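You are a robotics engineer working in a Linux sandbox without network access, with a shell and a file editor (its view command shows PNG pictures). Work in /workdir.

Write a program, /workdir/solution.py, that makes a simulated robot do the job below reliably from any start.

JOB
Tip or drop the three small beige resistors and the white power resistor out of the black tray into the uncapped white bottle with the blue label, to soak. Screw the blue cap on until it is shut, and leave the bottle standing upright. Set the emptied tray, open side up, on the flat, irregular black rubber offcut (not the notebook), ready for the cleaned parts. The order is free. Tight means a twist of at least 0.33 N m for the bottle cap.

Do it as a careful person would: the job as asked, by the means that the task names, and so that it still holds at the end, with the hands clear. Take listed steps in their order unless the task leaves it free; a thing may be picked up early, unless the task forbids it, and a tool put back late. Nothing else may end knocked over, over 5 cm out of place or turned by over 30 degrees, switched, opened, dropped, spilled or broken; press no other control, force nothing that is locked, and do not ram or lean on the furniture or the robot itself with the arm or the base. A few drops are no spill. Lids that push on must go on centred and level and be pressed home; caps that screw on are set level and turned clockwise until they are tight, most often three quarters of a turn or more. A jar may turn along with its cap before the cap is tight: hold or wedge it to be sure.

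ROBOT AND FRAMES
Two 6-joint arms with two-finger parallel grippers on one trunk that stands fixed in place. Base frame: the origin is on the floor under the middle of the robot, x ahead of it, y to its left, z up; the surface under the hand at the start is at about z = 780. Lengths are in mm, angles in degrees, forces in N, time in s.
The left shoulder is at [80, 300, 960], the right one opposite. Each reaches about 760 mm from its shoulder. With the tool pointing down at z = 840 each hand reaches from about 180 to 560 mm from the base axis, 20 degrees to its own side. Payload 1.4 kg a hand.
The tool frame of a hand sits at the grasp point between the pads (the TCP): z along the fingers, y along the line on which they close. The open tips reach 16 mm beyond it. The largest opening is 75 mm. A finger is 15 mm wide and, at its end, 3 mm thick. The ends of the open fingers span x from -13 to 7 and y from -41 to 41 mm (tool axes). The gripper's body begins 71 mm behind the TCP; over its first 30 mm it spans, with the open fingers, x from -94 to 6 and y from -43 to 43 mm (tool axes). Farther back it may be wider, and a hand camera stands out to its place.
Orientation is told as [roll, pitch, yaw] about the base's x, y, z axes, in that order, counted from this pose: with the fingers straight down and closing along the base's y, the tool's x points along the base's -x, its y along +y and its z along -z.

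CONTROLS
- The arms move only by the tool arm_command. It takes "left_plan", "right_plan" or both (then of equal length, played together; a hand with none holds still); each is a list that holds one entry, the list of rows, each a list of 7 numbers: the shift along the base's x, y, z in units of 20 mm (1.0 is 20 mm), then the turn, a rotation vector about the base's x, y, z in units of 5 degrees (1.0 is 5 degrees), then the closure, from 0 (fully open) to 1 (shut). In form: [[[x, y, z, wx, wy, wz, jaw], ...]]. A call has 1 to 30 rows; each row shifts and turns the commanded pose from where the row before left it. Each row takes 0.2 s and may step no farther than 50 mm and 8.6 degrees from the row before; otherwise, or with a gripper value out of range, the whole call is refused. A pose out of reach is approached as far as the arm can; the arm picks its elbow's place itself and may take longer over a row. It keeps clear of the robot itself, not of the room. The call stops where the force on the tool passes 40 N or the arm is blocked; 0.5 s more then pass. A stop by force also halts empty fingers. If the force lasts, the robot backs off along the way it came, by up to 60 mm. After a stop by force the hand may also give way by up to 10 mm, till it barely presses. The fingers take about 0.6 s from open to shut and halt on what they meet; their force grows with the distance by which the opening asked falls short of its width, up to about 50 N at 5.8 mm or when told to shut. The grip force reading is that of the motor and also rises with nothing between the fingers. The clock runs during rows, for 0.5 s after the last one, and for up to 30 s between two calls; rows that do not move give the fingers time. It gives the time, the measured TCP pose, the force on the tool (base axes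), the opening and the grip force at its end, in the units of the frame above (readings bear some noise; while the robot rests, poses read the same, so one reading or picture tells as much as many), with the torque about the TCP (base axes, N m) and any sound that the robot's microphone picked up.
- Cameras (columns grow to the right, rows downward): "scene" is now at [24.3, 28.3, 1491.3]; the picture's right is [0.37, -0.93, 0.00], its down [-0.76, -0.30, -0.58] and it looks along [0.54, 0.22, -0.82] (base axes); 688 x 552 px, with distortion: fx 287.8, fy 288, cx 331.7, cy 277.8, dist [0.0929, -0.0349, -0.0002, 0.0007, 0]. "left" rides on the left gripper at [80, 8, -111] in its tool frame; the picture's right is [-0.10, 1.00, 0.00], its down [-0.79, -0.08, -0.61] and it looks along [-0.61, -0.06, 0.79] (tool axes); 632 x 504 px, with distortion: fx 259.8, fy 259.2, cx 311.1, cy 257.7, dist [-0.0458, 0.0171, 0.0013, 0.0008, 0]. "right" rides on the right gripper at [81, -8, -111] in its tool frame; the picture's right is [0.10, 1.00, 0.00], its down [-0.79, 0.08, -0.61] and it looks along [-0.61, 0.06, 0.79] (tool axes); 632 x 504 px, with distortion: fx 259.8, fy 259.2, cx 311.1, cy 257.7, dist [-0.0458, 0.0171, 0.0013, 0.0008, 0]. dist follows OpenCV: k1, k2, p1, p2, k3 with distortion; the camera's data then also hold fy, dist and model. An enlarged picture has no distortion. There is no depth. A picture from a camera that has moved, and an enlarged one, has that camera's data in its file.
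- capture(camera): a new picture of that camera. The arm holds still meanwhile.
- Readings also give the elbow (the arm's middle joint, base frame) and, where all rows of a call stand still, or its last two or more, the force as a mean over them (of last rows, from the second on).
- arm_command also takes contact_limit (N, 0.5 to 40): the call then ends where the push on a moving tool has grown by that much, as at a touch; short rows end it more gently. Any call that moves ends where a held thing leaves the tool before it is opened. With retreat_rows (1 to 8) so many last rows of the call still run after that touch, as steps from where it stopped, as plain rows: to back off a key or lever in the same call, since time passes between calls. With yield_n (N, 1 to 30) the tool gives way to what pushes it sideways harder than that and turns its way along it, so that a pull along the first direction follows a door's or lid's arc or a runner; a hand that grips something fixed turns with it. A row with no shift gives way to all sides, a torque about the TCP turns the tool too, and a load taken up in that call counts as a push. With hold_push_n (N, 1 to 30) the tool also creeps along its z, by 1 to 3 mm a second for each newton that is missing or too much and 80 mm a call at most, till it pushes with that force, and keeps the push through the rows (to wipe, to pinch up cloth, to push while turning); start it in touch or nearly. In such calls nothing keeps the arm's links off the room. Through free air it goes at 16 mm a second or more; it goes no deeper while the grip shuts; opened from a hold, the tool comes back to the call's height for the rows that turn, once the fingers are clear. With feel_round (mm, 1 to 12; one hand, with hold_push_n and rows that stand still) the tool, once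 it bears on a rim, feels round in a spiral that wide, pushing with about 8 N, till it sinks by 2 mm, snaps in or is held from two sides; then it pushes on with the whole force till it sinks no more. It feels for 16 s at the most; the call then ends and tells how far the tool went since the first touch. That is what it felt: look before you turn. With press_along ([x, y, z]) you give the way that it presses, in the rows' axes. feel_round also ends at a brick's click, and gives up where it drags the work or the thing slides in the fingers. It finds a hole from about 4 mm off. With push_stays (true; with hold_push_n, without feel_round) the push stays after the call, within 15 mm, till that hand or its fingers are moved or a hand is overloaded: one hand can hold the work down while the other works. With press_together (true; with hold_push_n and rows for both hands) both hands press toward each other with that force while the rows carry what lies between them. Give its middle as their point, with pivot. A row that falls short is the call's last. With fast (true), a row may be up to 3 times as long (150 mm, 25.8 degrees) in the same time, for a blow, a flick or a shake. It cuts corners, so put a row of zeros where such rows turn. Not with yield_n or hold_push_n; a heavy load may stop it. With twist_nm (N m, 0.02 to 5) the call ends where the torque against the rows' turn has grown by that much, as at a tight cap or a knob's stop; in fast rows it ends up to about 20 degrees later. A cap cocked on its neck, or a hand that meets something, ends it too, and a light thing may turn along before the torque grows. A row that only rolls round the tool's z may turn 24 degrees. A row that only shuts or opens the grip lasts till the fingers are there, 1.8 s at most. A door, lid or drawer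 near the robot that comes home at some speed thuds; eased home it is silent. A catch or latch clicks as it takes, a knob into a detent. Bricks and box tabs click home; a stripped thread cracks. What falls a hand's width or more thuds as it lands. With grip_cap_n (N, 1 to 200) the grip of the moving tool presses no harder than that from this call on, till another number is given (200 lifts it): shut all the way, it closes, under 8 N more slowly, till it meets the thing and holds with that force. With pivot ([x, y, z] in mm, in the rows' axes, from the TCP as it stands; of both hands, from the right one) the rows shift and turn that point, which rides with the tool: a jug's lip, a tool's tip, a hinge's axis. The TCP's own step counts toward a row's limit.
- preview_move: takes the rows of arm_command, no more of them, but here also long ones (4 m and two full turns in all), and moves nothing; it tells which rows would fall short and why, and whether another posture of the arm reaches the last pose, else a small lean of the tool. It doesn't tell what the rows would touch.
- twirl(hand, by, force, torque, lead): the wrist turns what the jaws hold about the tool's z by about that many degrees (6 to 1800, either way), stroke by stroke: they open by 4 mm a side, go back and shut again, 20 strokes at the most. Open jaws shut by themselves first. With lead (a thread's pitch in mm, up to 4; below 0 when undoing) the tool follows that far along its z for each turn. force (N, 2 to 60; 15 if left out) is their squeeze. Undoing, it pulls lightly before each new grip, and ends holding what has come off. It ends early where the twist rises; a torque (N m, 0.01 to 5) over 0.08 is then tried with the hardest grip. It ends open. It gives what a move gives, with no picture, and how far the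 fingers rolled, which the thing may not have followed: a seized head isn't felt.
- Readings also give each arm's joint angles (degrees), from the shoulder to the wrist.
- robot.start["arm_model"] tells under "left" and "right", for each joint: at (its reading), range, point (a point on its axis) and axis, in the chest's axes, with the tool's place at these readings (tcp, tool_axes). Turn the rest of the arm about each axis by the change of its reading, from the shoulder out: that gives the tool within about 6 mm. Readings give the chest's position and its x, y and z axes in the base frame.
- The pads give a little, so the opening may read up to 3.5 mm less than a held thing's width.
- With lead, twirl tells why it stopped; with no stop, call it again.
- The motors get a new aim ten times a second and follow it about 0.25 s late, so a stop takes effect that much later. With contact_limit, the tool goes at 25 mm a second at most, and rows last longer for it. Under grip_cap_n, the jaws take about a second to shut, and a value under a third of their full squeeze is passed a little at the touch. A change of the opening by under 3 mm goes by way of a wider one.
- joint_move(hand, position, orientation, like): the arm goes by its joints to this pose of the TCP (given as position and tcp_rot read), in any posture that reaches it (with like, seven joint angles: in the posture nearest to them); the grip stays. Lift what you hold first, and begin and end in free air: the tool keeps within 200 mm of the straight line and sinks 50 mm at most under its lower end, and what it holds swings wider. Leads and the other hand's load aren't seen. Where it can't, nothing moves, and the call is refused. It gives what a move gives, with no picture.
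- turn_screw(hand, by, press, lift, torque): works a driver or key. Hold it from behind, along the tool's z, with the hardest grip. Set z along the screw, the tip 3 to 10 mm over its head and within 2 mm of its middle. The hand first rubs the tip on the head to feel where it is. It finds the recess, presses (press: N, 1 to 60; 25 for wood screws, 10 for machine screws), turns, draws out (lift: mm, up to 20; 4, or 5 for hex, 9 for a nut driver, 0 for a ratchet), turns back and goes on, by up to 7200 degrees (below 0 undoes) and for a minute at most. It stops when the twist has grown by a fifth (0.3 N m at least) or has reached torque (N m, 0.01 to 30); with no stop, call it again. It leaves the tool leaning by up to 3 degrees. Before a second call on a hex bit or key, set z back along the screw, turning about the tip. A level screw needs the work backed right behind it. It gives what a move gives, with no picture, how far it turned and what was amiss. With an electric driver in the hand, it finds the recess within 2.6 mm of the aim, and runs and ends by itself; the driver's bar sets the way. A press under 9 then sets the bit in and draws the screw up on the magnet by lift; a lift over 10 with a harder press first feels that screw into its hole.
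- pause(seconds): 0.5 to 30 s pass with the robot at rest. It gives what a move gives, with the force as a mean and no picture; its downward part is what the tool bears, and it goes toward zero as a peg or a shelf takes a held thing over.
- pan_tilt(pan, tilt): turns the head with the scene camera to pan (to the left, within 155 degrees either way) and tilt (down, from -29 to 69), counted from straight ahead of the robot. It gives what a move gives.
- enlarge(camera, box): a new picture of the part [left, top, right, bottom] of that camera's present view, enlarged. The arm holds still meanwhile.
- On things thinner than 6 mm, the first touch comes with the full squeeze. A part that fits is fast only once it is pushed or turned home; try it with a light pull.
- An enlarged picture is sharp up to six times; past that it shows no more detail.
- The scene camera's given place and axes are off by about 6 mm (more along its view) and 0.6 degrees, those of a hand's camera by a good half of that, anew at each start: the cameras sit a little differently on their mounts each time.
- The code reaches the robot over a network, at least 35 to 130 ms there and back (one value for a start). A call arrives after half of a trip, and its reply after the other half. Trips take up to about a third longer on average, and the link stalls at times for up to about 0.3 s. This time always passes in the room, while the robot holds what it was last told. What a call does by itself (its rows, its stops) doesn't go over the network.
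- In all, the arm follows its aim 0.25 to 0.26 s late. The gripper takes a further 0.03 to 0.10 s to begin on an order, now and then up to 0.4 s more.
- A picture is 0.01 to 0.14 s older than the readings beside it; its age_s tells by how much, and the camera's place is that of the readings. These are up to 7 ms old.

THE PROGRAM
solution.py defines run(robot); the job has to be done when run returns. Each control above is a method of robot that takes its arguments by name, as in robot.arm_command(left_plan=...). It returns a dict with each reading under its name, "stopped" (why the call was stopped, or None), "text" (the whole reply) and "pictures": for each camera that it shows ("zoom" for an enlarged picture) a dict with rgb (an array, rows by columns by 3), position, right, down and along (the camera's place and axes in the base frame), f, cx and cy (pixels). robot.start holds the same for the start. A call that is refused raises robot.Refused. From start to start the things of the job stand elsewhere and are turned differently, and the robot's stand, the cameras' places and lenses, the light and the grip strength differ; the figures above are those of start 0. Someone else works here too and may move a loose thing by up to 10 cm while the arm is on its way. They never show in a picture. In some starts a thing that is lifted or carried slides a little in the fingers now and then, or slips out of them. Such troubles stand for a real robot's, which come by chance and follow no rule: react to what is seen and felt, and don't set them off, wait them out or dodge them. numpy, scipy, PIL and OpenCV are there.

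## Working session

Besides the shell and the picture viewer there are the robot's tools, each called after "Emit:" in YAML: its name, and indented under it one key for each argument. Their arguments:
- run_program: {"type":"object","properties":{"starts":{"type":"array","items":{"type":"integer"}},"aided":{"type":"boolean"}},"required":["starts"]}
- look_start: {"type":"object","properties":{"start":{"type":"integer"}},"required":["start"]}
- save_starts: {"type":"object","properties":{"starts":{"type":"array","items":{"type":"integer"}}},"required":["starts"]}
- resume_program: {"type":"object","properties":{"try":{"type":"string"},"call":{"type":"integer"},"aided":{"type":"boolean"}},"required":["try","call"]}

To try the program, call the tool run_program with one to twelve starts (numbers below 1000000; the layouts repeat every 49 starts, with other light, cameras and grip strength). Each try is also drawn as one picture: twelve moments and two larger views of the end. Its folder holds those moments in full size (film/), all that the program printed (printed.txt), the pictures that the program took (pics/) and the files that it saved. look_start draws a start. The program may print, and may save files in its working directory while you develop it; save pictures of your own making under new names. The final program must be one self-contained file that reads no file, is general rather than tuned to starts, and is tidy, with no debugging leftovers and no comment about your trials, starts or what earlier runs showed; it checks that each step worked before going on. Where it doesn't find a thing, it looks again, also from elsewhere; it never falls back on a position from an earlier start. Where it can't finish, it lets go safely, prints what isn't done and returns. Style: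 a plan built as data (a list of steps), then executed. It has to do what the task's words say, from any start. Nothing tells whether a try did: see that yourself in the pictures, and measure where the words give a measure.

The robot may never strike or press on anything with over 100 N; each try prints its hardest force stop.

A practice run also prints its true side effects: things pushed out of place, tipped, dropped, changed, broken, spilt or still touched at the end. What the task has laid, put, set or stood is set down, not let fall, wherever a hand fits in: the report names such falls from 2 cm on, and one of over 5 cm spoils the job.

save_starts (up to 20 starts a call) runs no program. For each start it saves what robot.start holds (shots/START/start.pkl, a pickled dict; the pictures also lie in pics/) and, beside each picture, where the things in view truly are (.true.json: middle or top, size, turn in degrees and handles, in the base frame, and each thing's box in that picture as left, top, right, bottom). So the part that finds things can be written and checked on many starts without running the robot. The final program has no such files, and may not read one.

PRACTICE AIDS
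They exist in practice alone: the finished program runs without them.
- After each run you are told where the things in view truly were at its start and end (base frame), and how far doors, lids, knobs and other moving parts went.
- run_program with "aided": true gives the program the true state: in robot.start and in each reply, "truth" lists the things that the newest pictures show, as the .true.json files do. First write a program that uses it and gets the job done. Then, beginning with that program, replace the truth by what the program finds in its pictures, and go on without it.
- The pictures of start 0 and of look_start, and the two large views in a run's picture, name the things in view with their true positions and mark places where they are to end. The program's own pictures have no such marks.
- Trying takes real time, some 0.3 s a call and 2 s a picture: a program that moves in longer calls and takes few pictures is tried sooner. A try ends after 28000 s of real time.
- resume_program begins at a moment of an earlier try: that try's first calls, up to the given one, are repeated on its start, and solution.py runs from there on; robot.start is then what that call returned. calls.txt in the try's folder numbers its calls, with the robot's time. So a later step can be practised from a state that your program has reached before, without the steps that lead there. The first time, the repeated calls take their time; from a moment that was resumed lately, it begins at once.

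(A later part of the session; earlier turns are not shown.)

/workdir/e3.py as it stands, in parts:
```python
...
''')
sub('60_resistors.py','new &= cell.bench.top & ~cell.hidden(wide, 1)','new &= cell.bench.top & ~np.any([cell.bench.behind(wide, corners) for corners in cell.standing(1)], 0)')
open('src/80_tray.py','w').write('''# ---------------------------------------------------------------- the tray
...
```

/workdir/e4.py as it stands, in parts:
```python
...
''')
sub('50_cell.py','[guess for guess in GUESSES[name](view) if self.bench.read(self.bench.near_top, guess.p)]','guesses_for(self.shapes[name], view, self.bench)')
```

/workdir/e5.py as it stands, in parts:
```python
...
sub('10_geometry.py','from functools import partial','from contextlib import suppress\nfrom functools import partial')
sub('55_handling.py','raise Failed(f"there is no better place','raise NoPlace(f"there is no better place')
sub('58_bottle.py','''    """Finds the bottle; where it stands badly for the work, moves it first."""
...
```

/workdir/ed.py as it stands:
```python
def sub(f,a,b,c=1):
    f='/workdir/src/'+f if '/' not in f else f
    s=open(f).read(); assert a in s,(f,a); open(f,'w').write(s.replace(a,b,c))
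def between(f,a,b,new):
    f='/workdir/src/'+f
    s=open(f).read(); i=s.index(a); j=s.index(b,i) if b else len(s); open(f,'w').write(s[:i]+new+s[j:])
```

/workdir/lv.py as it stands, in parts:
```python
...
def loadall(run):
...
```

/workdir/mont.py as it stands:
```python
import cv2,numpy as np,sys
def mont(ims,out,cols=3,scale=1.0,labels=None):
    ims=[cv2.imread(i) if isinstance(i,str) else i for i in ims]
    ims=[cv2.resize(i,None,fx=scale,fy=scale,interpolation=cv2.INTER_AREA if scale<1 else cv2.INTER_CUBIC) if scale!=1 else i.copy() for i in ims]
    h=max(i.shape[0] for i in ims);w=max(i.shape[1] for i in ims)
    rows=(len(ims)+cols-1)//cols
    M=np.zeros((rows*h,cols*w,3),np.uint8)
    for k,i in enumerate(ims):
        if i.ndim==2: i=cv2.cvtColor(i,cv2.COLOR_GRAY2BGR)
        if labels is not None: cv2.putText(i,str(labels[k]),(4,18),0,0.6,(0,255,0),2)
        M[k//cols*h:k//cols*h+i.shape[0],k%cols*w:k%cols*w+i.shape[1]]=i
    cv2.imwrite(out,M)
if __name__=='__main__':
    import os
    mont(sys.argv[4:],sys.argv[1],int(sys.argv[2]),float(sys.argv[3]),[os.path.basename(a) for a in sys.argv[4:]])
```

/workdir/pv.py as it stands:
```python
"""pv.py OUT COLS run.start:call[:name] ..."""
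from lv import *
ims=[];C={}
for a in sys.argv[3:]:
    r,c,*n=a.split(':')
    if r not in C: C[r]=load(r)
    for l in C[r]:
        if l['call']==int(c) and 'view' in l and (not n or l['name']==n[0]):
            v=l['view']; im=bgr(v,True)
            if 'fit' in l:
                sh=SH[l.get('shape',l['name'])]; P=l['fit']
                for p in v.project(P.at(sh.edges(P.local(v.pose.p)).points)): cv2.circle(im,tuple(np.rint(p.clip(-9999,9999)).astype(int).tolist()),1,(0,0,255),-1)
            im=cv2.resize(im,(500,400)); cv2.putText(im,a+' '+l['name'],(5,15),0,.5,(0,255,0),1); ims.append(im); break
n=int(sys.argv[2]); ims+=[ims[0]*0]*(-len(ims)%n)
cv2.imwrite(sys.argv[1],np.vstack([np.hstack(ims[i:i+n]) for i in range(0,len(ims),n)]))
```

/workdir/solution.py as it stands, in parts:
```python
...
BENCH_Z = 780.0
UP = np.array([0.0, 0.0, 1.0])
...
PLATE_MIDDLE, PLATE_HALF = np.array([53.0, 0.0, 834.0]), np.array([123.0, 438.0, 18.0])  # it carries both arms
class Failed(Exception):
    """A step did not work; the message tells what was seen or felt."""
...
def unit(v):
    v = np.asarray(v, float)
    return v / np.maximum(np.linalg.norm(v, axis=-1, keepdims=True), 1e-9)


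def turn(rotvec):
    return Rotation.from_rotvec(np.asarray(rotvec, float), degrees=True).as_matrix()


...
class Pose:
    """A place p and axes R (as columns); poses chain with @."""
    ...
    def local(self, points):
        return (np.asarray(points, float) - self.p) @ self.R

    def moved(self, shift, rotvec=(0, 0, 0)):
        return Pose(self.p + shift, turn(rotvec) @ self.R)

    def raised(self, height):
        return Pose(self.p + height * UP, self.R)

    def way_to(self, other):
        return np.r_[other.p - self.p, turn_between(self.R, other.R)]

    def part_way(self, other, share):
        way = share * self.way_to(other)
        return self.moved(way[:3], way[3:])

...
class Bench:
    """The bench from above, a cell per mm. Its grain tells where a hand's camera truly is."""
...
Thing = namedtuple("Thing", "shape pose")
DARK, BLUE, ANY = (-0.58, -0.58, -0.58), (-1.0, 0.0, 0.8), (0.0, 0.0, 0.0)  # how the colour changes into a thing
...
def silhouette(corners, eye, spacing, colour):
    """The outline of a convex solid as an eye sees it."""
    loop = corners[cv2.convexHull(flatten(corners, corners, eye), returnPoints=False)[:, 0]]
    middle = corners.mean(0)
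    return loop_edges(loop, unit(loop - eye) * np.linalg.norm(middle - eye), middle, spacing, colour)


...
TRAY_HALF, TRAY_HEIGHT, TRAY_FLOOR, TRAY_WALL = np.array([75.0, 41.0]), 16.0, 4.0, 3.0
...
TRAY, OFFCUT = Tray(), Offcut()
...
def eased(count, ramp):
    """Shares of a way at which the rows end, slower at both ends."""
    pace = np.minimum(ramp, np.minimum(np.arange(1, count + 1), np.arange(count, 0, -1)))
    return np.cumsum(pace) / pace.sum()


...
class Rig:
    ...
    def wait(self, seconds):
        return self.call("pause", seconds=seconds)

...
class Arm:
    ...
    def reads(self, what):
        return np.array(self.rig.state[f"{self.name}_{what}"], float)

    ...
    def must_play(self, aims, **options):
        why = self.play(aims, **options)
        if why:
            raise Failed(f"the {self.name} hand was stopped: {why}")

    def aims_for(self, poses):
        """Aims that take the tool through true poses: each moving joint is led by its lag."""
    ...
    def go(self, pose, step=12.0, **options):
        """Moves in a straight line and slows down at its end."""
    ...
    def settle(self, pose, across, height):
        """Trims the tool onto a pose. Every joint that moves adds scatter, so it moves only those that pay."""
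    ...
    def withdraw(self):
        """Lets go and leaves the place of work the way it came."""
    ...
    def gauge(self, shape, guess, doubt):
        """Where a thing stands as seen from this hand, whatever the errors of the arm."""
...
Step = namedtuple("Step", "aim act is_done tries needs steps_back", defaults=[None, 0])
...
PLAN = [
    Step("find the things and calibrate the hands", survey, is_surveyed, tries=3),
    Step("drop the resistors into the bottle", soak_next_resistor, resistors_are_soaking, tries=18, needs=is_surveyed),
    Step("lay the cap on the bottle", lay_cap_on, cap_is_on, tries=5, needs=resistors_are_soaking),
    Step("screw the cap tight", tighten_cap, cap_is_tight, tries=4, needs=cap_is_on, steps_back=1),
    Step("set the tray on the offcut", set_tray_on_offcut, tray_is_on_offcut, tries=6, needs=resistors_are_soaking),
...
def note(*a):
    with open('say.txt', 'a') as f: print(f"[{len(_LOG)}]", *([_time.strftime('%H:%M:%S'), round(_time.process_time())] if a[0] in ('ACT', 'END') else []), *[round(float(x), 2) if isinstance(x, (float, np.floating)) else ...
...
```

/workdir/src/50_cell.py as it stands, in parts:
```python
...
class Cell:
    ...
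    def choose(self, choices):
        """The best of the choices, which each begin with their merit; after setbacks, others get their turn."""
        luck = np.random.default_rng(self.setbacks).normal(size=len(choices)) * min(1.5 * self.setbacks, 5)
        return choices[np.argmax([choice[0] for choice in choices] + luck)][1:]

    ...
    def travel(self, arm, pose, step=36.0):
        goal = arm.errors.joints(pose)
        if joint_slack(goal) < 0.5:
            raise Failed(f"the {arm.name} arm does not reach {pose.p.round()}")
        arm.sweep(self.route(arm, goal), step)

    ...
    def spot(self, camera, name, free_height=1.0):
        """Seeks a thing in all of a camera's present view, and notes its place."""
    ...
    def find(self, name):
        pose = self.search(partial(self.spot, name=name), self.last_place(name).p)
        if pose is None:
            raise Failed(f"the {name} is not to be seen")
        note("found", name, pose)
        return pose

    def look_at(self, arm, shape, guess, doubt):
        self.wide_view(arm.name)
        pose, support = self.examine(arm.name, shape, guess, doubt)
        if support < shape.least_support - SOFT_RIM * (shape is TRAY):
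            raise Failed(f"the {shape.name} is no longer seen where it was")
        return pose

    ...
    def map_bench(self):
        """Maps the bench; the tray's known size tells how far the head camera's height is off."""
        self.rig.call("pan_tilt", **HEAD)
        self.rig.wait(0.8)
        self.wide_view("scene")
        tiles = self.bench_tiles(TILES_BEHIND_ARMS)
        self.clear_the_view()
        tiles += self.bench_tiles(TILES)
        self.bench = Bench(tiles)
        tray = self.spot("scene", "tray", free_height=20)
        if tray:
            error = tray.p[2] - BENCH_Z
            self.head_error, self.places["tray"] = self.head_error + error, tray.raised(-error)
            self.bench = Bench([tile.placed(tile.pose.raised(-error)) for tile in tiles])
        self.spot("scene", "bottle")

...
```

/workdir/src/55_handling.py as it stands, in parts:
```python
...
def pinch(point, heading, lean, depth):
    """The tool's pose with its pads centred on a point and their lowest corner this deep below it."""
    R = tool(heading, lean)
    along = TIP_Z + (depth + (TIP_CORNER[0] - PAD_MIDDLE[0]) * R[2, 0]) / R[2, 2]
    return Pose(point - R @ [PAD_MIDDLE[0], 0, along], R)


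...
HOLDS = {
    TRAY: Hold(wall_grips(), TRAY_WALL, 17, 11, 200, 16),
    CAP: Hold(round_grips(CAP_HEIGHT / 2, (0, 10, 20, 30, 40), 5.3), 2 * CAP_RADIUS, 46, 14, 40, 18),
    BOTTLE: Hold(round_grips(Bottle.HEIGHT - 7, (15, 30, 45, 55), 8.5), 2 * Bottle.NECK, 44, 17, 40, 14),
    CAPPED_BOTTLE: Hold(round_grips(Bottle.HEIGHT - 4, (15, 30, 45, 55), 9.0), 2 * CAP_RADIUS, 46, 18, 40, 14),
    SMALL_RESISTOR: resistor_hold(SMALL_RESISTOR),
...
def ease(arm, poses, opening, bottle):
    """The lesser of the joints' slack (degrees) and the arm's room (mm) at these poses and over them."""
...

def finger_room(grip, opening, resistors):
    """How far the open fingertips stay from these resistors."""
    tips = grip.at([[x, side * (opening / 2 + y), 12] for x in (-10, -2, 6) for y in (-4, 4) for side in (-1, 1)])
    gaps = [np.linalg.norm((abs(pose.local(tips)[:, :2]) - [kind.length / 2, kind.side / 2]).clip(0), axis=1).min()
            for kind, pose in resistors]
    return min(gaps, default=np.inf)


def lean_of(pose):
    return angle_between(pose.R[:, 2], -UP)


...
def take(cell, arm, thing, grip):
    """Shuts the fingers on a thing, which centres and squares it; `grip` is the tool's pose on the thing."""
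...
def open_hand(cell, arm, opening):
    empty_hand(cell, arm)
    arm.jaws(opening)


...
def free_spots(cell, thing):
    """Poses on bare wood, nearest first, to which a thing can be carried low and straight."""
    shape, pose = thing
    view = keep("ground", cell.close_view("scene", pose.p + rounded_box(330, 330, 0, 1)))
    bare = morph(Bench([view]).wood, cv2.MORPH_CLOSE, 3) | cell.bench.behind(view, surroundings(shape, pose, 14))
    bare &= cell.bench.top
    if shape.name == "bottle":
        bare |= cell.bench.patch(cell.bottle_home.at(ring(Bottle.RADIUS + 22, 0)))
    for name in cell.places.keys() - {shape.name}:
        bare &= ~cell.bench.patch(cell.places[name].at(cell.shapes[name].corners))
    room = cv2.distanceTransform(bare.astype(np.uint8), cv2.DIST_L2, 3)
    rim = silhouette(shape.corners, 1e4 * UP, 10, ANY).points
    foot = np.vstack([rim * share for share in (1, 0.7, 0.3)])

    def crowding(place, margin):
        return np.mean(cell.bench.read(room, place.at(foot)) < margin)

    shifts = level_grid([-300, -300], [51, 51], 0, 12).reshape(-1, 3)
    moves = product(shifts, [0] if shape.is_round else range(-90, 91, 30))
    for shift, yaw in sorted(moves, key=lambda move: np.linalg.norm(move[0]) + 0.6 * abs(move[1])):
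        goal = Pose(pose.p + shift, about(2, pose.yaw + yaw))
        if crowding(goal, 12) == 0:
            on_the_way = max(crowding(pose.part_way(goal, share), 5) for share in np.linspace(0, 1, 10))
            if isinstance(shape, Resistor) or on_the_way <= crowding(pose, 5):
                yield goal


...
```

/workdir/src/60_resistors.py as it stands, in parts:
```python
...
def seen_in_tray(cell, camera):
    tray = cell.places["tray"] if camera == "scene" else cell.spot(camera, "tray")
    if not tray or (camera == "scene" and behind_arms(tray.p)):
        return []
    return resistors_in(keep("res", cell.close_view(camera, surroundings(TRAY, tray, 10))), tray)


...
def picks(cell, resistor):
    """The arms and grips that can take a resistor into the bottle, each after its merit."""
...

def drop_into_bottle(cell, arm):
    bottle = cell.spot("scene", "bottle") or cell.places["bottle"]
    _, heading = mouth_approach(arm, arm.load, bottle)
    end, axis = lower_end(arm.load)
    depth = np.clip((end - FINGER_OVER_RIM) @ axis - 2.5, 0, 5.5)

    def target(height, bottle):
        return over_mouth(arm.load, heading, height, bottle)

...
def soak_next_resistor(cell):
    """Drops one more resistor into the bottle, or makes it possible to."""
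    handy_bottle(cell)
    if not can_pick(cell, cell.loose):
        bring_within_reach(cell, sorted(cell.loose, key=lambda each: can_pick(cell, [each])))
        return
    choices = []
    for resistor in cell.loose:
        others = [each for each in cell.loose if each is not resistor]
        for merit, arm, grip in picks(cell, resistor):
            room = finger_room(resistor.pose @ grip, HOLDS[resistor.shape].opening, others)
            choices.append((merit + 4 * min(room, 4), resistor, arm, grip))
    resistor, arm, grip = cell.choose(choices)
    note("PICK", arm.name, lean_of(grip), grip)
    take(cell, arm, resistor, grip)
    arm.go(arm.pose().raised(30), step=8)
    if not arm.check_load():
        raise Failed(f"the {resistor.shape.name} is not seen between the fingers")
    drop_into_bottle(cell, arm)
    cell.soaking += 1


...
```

View /workdir/v/a.png

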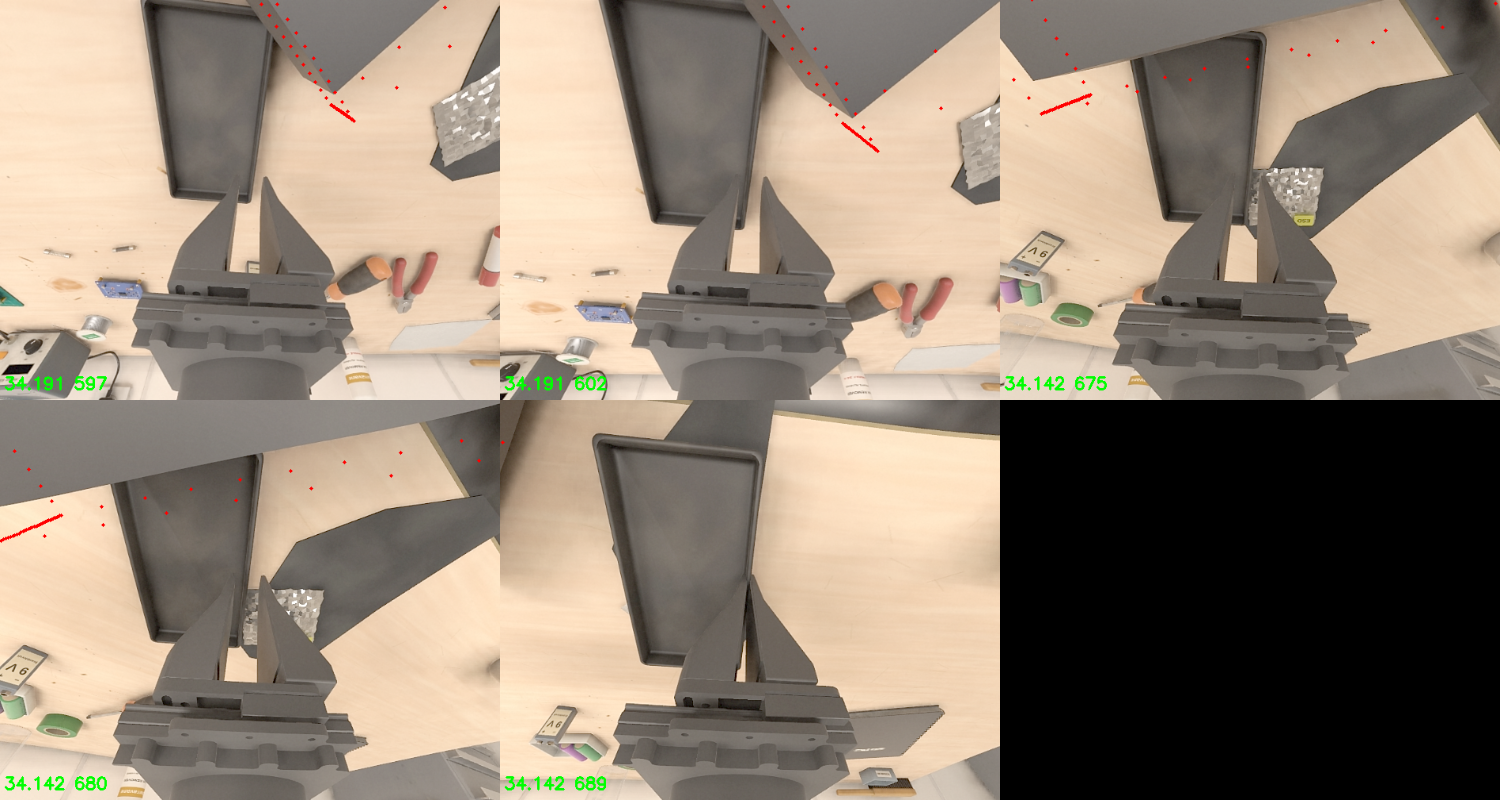

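```bash
cd /workdir && python - <<'E'
from lv import *
for run,c in (('34.191',612),('34.142',655),('34.93',623)):
    G=loadall(run)['log']
    for i in range(c-3,c+1):
        n,kw,r=G[i]
        print(run,i+1,n,len(kw.get('right_plan',[[]])[0]),r.get('time_s'),r.get('right_position'),r.get('right_tcp_rot'),r.get('right_contact_force'),r.get('right_gripper_width'),[l for l in r['text'].split('\n') if 'sound' in l or 'heard' in l],[(t['centre'],t['yaw'],t['tilt']) for t in r.get('truth',[]) if t['name']=='screw tray'])
E
grep -l "held thing left" runs/0[12]*/say.txt | wc -l; grep -h "held thing left" runs/0[12]*/printed.txt | cut -c1-100 | sed 's/row [0-9]*//' | sort | uniq -c; ls runs/0[12]*/printed.txt | wc -l; sed -n 129,135p runs/034_start44/say.txt | cut -c1-200;  sed -n 570,592p runs/034_start44/say.txt | cut -c1-200; python pv.py v/a.png 3 34.44:151 34.44:514 34.44:526 34.44:537 34.44:577 34.44:628 34.93:345 34.142:218
```

```text
34.191 610 arm_command 1 768.5 [179.8, -508.7, 816.3] [0.2, -2.7, -52.9] [-0.8, 1.3, -10.9] 1.9 [] [([140.0, -506.0, 798.0], -141.0, 7)]
34.191 611 enlarge 0 None None None None None [] [([140.0, -506.0, 798.0], -141.0, 7)]
34.191 612 arm_command 26 773.5 [274.9, -348.1, 823.6] [-5.1, -4.3, -44.1] [1.8, 0.1, -0.4] 0.0 [] [([181.0, -502.0, 788.0], -110.0, 0)]
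34.191 613 arm_command 1 774.5 [274.8, -348.2, 823.6] [-5.0, -4.2, -44.1] [1.5, 0.6, 0.4] 17.1 [] [([181.0, -502.0, 788.0], -110.0, 0)]
34.142 653 arm_command 1 874.1 [190.8, -524.0, 816.1] [0.5, -1.9, -53.6] [-1.6, 1.0, -8.6] 1.9 [] [([136.0, -502.0, 796.0], -141.0, 6)]
34.142 654 enlarge 0 None None None None None [] [([136.0, -502.0, 796.0], -141.0, 6)]
34.142 655 arm_command 26 880.4 [327.6, -301.6, 826.0] [-2.7, 2.3, -43.6] [-0.2, -0.2, 0.5] 0.0 [] [([228.0, -398.0, 792.0], -105.0, 3)]
34.142 656 arm_command 1 881.4 [327.7, -301.2, 826.1] [-2.6, 2.4, -43.6] [1.9, 0.3, -0.1] 17.0 [] [([228.0, -398.0, 792.0], -105.0, 3)]
34.93 621 arm_command 1 790.0 [193.7, -527.3, 817.6] [0.7, -2.6, -52.9] [-0.2, 0.8, -7.8] 1.9 [] [([140.0, -507.0, 796.0], -141.0, 6)]
34.93 622 enlarge 0 None None None None None [] [([140.0, -507.0, 796.0], -141.0, 6)]
34.93 623 arm_command 27 796.4 [335.6, -290.9, 826.0] [0.4, 1.8, -45.8] [-1.0, 0.0, 0.4] 1.9 [] [([278.0, -293.0, 801.0], -134.0, 8)]
34.93 624 pause 0 797.8 [339.6, -285.2, 826.7] [2.3, 2.6, -47.0] [-0.8, -0.8, 1.2] 1.9 [] [([281.0, -285.0, 801.0], -135.0, 8)]
5
      1 Trying to drop the resistors into the bottle: the left hand was stopped: stopped in  (left hand
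      1 Trying to drop the resistors into the bottle: the right hand was stopped: stopped in  (right ha
      3 Trying to set the tray on the rubber offcut: the right hand was stopped: stopped in  (right ha
139
[146] CARRY tray right <[26.5 39.5 22. ] x[1.0, -0.0, 0.0] z[0.0, 0.0, -1.0]> <[ 259.  -489.4  782. ] x[-0.16, 0.99, 0.0] z[0.0, 0.0, 1.0]>
[147]    route right 0 -3.0 [-79.1   0.7 131.7  44.3  90.  -26.1]
[150]    match 0.72 [0, 0, 0]
[150]    fix right [ 4.5  4.7 -1.  -0.9 -0.6 -0.2]
[151]    examine right tray [-0.6  5.4 -0.  -0.1 -0.  -0.1] 0.45
[151] FAILED the tray is no longer seen where it was
[151]    route right 0 -3.0 [-79.1   0.   85.   60.   90.    0. ]
[520]    examine scene bottle [ 0.4 -0.5  1.3  0.5 -0.4  0. ] 0.91
[520] found bottle <[421.1 -39.8 780. ] x[1.0, 0.0, 0.0] z[0.0, 0.0, 1.0]>
[520] PICK right 0.0 <[-5.   0.  13.5] x[1.0, -0.0, 0.0] z[0.0, 0.0, -1.0]>
[521]    route right 0 -3.0 [-28.2   9.3 125.2  43.4  89.3 -35.5]
[524]    match 0.67 [0, 0, 0]
[524]    fix right [ 0.7 -0.9  1.1 -0.  -0.1  0. ]
[525]    examine right small resistor [-0.4  0.1 -0.2  0.2  0.   0.2] 0.91
[526]    go [-1.9  0.9 -1.   0.4  0.5  0.3]
[526]    settle [-1.9  0.9 -1.   0.4  0.5  0.3]
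[527]    settle [ 0.1  0.4  0.2 -0.  -0.1 -0.4]
[529]    match 0.68 [0, 0, 0]
[529]    fix right [ 0.3  0.2 -0.3 -0.   0.1  0.1]
[530]    examine right small resistor [-0.2 -0.3 -0.2  0.1  0.  -0. ] 0.89
[530]    settle [-0.4 -0.1  0.3  0.1 -0.2 -0.6]
[531]    go [-1.9  0.1 -0.3  0.1  0.1  0.1]
[531]    settle [-1.9  0.1 -1.3  0.1  0.1  0.1]
[532]    settle [ 0.8  0.8  0.8  0.3 -0.6  0.1]
[533]    settle [-0.3  1.  -0.9  0.2 -0.   0.3]
[535] gripped small resistor 10.7 33.5 [-0.5  1.2 -1.1  0.4 -0.   0.3]
[536]    go [-0.2  0.2  0.5 -0.1  0.   0. ]
[537]    in hand 10.7 [ 6.5  0.9 12.9] [ 1.2  0.9 -1.7 -0.   2.3  0.3] 0.37
[537] FAILED the small resistor is not seen between the fingers
[538]    go [ 0.4 -0.5  0.6 -0.  -0.   0. ]
```

View /workdir/v/a.png

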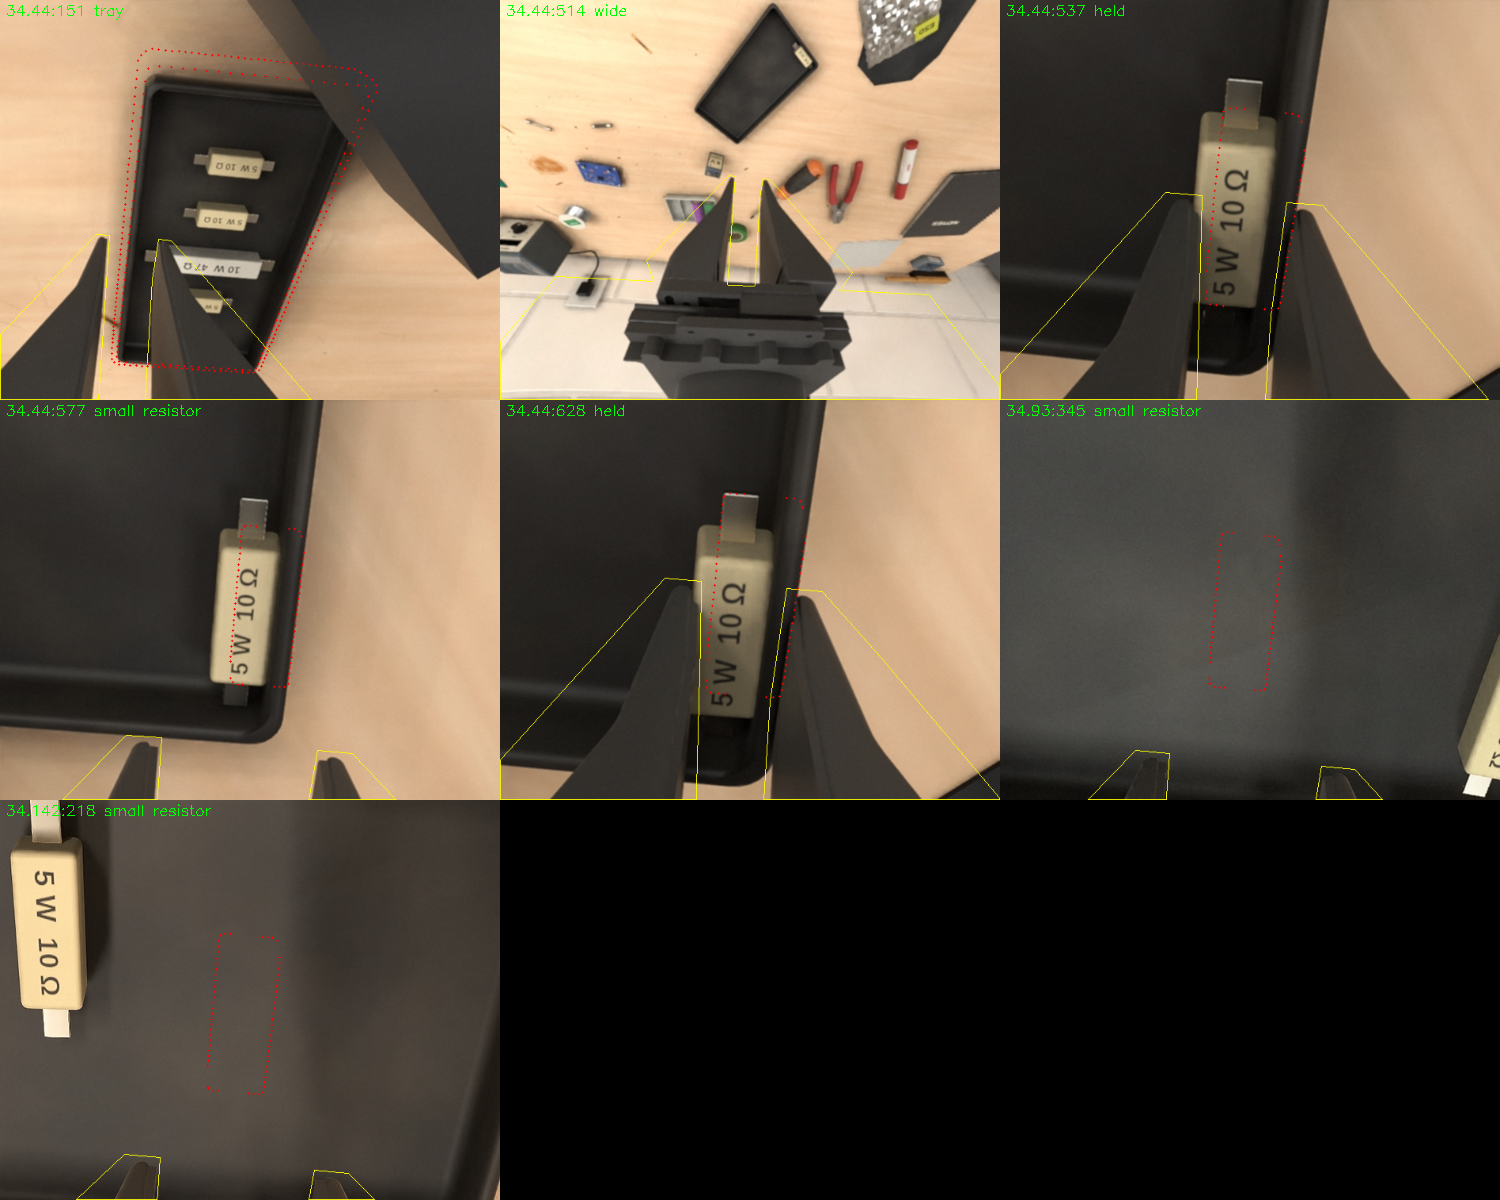

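```bash
cd /workdir && awk -F'[][]' '$2>=198 && $2<=236' runs/034_start142/say.txt | cut -c1-190 | grep -v "route\|dark"; python - <<'E'
from lv import *
for run,lo,hi in (('34.44',250,880),('34.142',150,260)):
  G=loadall(run)['log']; last=None
  for i in range(lo,hi):
    n,kw,r=G[i]
    T=sorted((tuple(int(c) for c in t['centre']),t['name'][0],int(t['yaw'])) for t in r.get('truth',[]) if 'resistor' in t['name'] and t['centre'][1]<-300 and t['centre'][2]<830)
    if T and (last is None or any(min(np.linalg.norm(np.subtract(a[0],b[0])[:2]) for b in last)>3 for a in T)):
        print(run,i+1,n,T); last=T
E
```

```text
[200]    match 0.83 [0, 0, 0]
[200]    fix right [-0.3 -0.4 -1.2  0.1 -0.1 -0. ]
[201]    examine right tray [-0.3 -0.5 -2.8  0.1  0.1  3.1] 0.84
[202] found tray <[ 140.7 -499.5  777.2] x[-0.63, 0.78, 0.0] z[0.0, -0.0, 1.0]>
[204]    examine scene bottle [ 5.2 -0.6 -7.3 -0.3 -0.3  0. ] 0.97
[204] found bottle <[417.6 -49.6 780. ] x[1.0, 0.0, 0.0] z[0.0, 0.0, 1.0]>
[207]    match 0.84 [0, 0, 0]
[207]    fix right [ 0.2 -0.3  0.5  0.1  0.   0. ]
[208]    examine right tray [ 0.2 -1.3 -1.9  0.   0.1  3. ] 0.73
[209]    examine right tray [ 0.4 -0.5 -1.1  0.1  0.1  0. ] 0.87
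[210]    resistor small resistor 1.0 Fit(pose=<[ 160.  -523.3  784.4] x[-0.78, -0.63, 0.0] z[-0.0, 0.0, 1.0]>, support=np.float64(1.0))
[210]    resistor small resistor 1.0 Fit(pose=<[ 112.7 -465.2  784.8] x[-0.78, -0.63, 0.0] z[0.0, 0.0, 1.0]>, support=np.float64(1.0))
[210]    resistor small resistor 1.0 Fit(pose=<[ 128.6 -484.7  784.7] x[-0.77, -0.64, 0.0] z[-0.0, 0.0, 1.0]>, support=np.float64(0.9090909090909091))
[211] LOOSE [array([ 160. , -523.3,  784.4]), array([ 112.7, -465.2,  784.8]), array([ 128.6, -484.7,  784.7])] 1
[211] 11:20:49 70 ACT drop the resistors into the bottle
[213]    examine scene bottle [ 5.2 -0.5 -7.4 -0.3 -0.3  0. ] 0.97
[213] found bottle <[417.6 -49.6 780. ] x[1.0, 0.0, 0.0] z[0.0, 0.0, 1.0]>
[213] PICK right 0.0 <[ 5.   0.  13.5] x[-1.0, 0.0, 0.0] z[0.0, 0.0, -1.0]>
[217]    match 0.85 [0, 0, 0]
[217]    fix right [ 0.3  1.9  1.5 -0.2  0.3 -0.2]
[218]    examine right small resistor [0. 0. 0. 0. 0. 0.] 0.0
[218] FAILED the small resistor is no longer seen where it was
[221]    examine scene tray [-0.5 -1.2  0.  -0.  -0.  -0.3] 0.28
[222]    examine scene tray [ 3.   2.3 -0.  -0.  -0.  -3.2] 0.17
[223]    examine scene tray [-0.1 -5.9  0.1 -0.1 -0.1 -2. ] 0.37
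[224]    examine scene tray [ 0.9 -0.9  0.1 -0.   0.  -1.8] 0.36
[225]    examine scene tray [ 5.2 -0.   0.2 -0.1 -0.1 -2. ] 0.33
[226]    examine scene tray [-2.7  1.7  0.1 -0.1  0.  -1.7] 0.33
[227]    examine scene tray [-1.  -2.4 -0.5  0.4  0.2  5.8] 0.25
[228]    examine scene tray [-0.9 -2.9 -0.3  0.4  0.3  2.7] 0.29
[231]    match 0.85 [0, 0, 0]
[231]    fix right [-0.1 -0.9 -1.1  0.2 -0.2  0.1]
[232]    examine right tray [-0.5 -0.4 -2.3  0.1  0.1  3.1] 0.87
[233] found tray <[ 140.5 -499.4  777.7] x[-0.63, 0.78, 0.0] z[0.0, -0.0, 1.0]>
[235]    examine scene bottle [ 5.2 -0.6 -7.3 -0.3 -0.3  0. ] 0.97
[235] found bottle <[417.6 -49.6 780. ] x[1.0, 0.0, 0.0] z[0.0, 0.0, 1.0]>
34.44 251 capture [((110, -471, 788), 's', -141), ((126, -490, 788), 's', -141), ((142, -510, 789), 'p', -141), ((157, -529, 788), 's', -141)]
34.44 264 arm_command [((255, -475, 801), 'p', -178), ((255, -463, 798), 's', -176), ((263, -431, 790), 's', -170), ((264, -511, 809), 's', -172)]
34.44 268 arm_command [((267, -488, 796), 'p', -180), ((267, -476, 794), 's', -178), ((274, -525, 800), 's', -174), ((276, -443, 790), 's', -172)]
34.44 269 arm_command [((263, -485, 801), 'p', -179), ((263, -473, 799), 's', -178), ((271, -522, 804), 's', -173), ((271, -439, 797), 's', -171)]
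34.44 271 arm_command [((260, -480, 792), 'p', -179), ((260, -468, 791), 's', -177), ((268, -517, 794), 's', -173), ((268, -434, 789), 's', -171)]
34.44 315 arm_command [((260, -478, 789), 'p', -179), ((261, -466, 788), 's', -177), ((268, -433, 788), 's', -171), ((269, -514, 789), 's', -173)]
34.44 384 arm_command [((258, -465, 788), 's', -178), ((259, -478, 789), 'p', -179), ((267, -432, 788), 's', -171)]
34.44 390 arm_command [((256, -477, 810), 'p', -179), ((258, -465, 788), 's', -179), ((267, -435, 788), 's', -171)]
34.44 536 arm_command [((268, -438, 819), 's', -171)]
34.44 701 arm_command [((267, -435, 820), 's', -172)]
34.44 743 arm_command [((267, -441, 790), 's', -172)]
34.44 745 arm_command [((268, -446, 788), 's', -173)]
34.44 788 arm_command [((269, -451, 796), 's', -172)]
34.44 837 arm_command [((252, -510, 788), 's', 138)]
34.44 839 arm_command [((253, -518, 788), 's', 137)]
34.44 866 arm_command [((256, -519, 820), 's', 138)]
34.142 151 pause [((110, -470, 788), 's', -141), ((126, -490, 788), 's', -141), ((142, -509, 789), 'p', -141), ((157, -529, 788), 's', -141)]
34.142 215 arm_command [((110, -470, 788), 's', -141), ((126, -490, 788), 's', -141), ((149, -500, 788), 's', -138)]
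```

```bash
cd /workdir && python - <<'E'
from ed import *
between('50_cell.py','        tray = self.spot("scene", "tray", free_height=20)','            self.bench = Bench([tile.placed','''        gauge = self.spot("scene", "tray", free_height=20) or self.spot("scene", "offcut", free_height=20)
        if gauge:
            error = gauge.p[2] - BENCH_Z
            self.head_error += error
            self.places = {name: pose.raised(-error) for name, pose in self.places.items()}
''')
sub('50_cell.py','''Maps the bench; the tray's known size tells how far''','''Maps the bench; the known size of the tray or the offcut tells how far''')
between('55_handling.py','def finger_room(','def lean_of','''def fingertips(grip, opening):
    return grip.at([[x, side * (opening / 2 + y), 12] for x in (-10, -2, 6) for y in (-4, 4) for side in (-1, 1)])


def finger_room(grip, opening, resistors):
    """How far the open fingertips stay from these resistors."""
    tips = fingertips(grip, opening)
    gaps = [np.linalg.norm((abs(pose.local(tips)[:, :2]) - [kind.length / 2, kind.side / 2]).clip(0), axis=1).min()
            for kind, pose in resistors]
    return min(gaps, default=np.inf)


def clears_plate(thing, goal):
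    """Whether a thing carried straight to the goal gets no farther under the robot's plate than at either end."""
    rim = silhouette(thing.shape.corners, 1e4 * UP, 10, ANY).points
    way = np.array([thing.pose.part_way(goal, share).at(rim) for share in np.linspace(0, 1, 21)])
    under = (PLATE_HALF + 5 - abs(way - PLATE_MIDDLE))[..., :2].min(-1).clip(0).sum(-1)
    return under.max() <= max(under[0], under[-1]) + 5


''')
sub('55_handling.py','''    choices = []
    for arm, grip in product(cell.arms.values(), hold.grips):''','''    goals, choices = [goal for goal in goals if clears_plate(thing, goal)], []
    for arm, grip in product(cell.arms.values(), hold.grips):''')
sub('55_handling.py','        if crowding(goal, 12) == 0:','        if crowding(goal, 12) == 0 and clears_plate(thing, goal):')
sub('60_resistors.py','''def drop_into_bottle(cell, arm):''','''def room_beside(cell, resistor, grip):
    """How far the fingertips, opened for a resistor, stay from the other ones and from the tray's walls."""
    opening = HOLDS[resistor.shape].opening
    points = cell.places["tray"].local(np.vstack([resistor.pose.p, fingertips(grip, opening)]))
    middle, *tips = (abs(points[:, :2]) - TRAY_HALF + TRAY_WALL / 2).max(1)
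    others = [each for each in cell.loose if each is not resistor]
    return min(finger_room(grip, opening, others), min(np.sign(middle) * np.array(tips)) - TRAY_WALL / 2)


def slide_free(cell):
    """Presses the shut fingertips on a resistor that has no room beside it and slides it to where it has."""
    choices = []
    for resistor, side, far in product(cell.loose, (-1, 1), (12, 18)):
        (kind, pose), shift = resistor, side * far * resistor.pose.R[:, 1]
        for merit, arm, grip in picks(cell, resistor):
            room = room_beside(cell, resistor, (pose @ grip).moved(shift))
            touch = pinch([0, side, kind.side / 2], grip.yaw + 180, 0, 0)
            if ease(arm, [pose @ touch, (pose @ touch).moved(shift)], 0, cell.places["bottle"]) > 3:
                choices.append((merit + 4 * min(room, 7), resistor, arm, touch, shift))
    if not choices:
        raise Failed("no hand gets at the resistors")
    (kind, pose), arm, touch, shift = cell.choose(choices)
    note("SLIDE", arm.name, pose, shift)
    open_hand(cell, arm, 0)
    cell.travel(arm, (pose @ touch).raised(40))
    arm.way_out = 0, 40 * UP
    for doubt, height in ((10, 14), (4, 5)):
        pose = cell.look_at(arm, kind, pose, doubt)
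        arm.go((pose @ touch).raised(height), step=6)
        arm.settle((pose @ touch).raised(height), 1.0, 1.5)
    way = [(pose @ touch).raised(height) for height in (2, -1, -4)]
    way += [way[-1].moved(share * shift) for share in eased(8, 2)]
    arm.must_play(arm.aims_for(way), in_touch=True); note("slid", arm.pose().way_to(way[-1]), arm.reads("contact_force"))
    arm.withdraw()


def drop_into_bottle(cell, arm):''')
between('60_resistors.py','''    choices = []
    for resistor in cell.loose:
        others''','    resistor, arm, grip = cell.choose','''    choices = []
    for resistor in cell.loose:
        for merit, arm, grip in picks(cell, resistor):
            room = room_beside(cell, resistor, resistor.pose @ grip)
            choices += [(merit + 4 * min(room, 4), resistor, arm, grip)] * bool(room > 0.5)
    if not choices:
        slide_free(cell)
        return
''')
E
cat b.sh; cat > tilt.txt <<'E'
_SH = []
def _tilt(cell):
    tray = cell.find("tray"); res = seen_in_tray(cell, "scene"); _SH.append(1)
    k = int(cell.rig.lenses["scene"].focal[0] * 10) % 3
    hold = HOLDS[TRAY]
    ch = [(min(ease(arm, [tray @ g], 17, cell.places['bottle']), 25) - .3 * lean_of(g), arm, g) for arm, g in product(cell.arms.values(), hold.grips)
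          if finger_room(tray @ g, 17, res) > 4 and ((abs(g.p[0]) > 68) if k < 2 else (abs(g.p[0]) < 35))]
    arm, g = cell.choose(ch)
    take(cell, arm, Thing(TRAY, tray), g)
    d = np.array([np.sign(g.p[0]), 0, 0]) if k < 2 else np.array([0, np.sign(g.p[1]), 0])
    if k == 1: d = unit(d + [0, .5, 0])
    piv = tray.at(-np.sign(d) * [*TRAY_HALF, 0]); ax = tray.R @ np.cross(d, UP); P = arm.pose()
    def at(a): R = turn(a * ax); return Pose(piv + R @ (P.p - piv), R @ P.R)
    arm.must_play(arm.aims_for([at(a) for a in np.linspace(2, 27, 14)])); cell.rig.wait(1.5)
    arm.must_play(arm.aims_for([at(a) for a in np.linspace(25, 0.5, 14)])); arm.withdraw()
    print("TILT", k)
PLAN.insert(1, Step("tilt", _tilt, lambda cell: bool(_SH), 2))
del PLAN[3:]
E
./b.sh; cat tilt.txt >> solution.py
```

```text
#!/bin/sh
cd /workdir; cat src/[1-8]*.py src/${1:-90_plan}.py src/dev.py > solution.py; python -m py_compile solution.py
```

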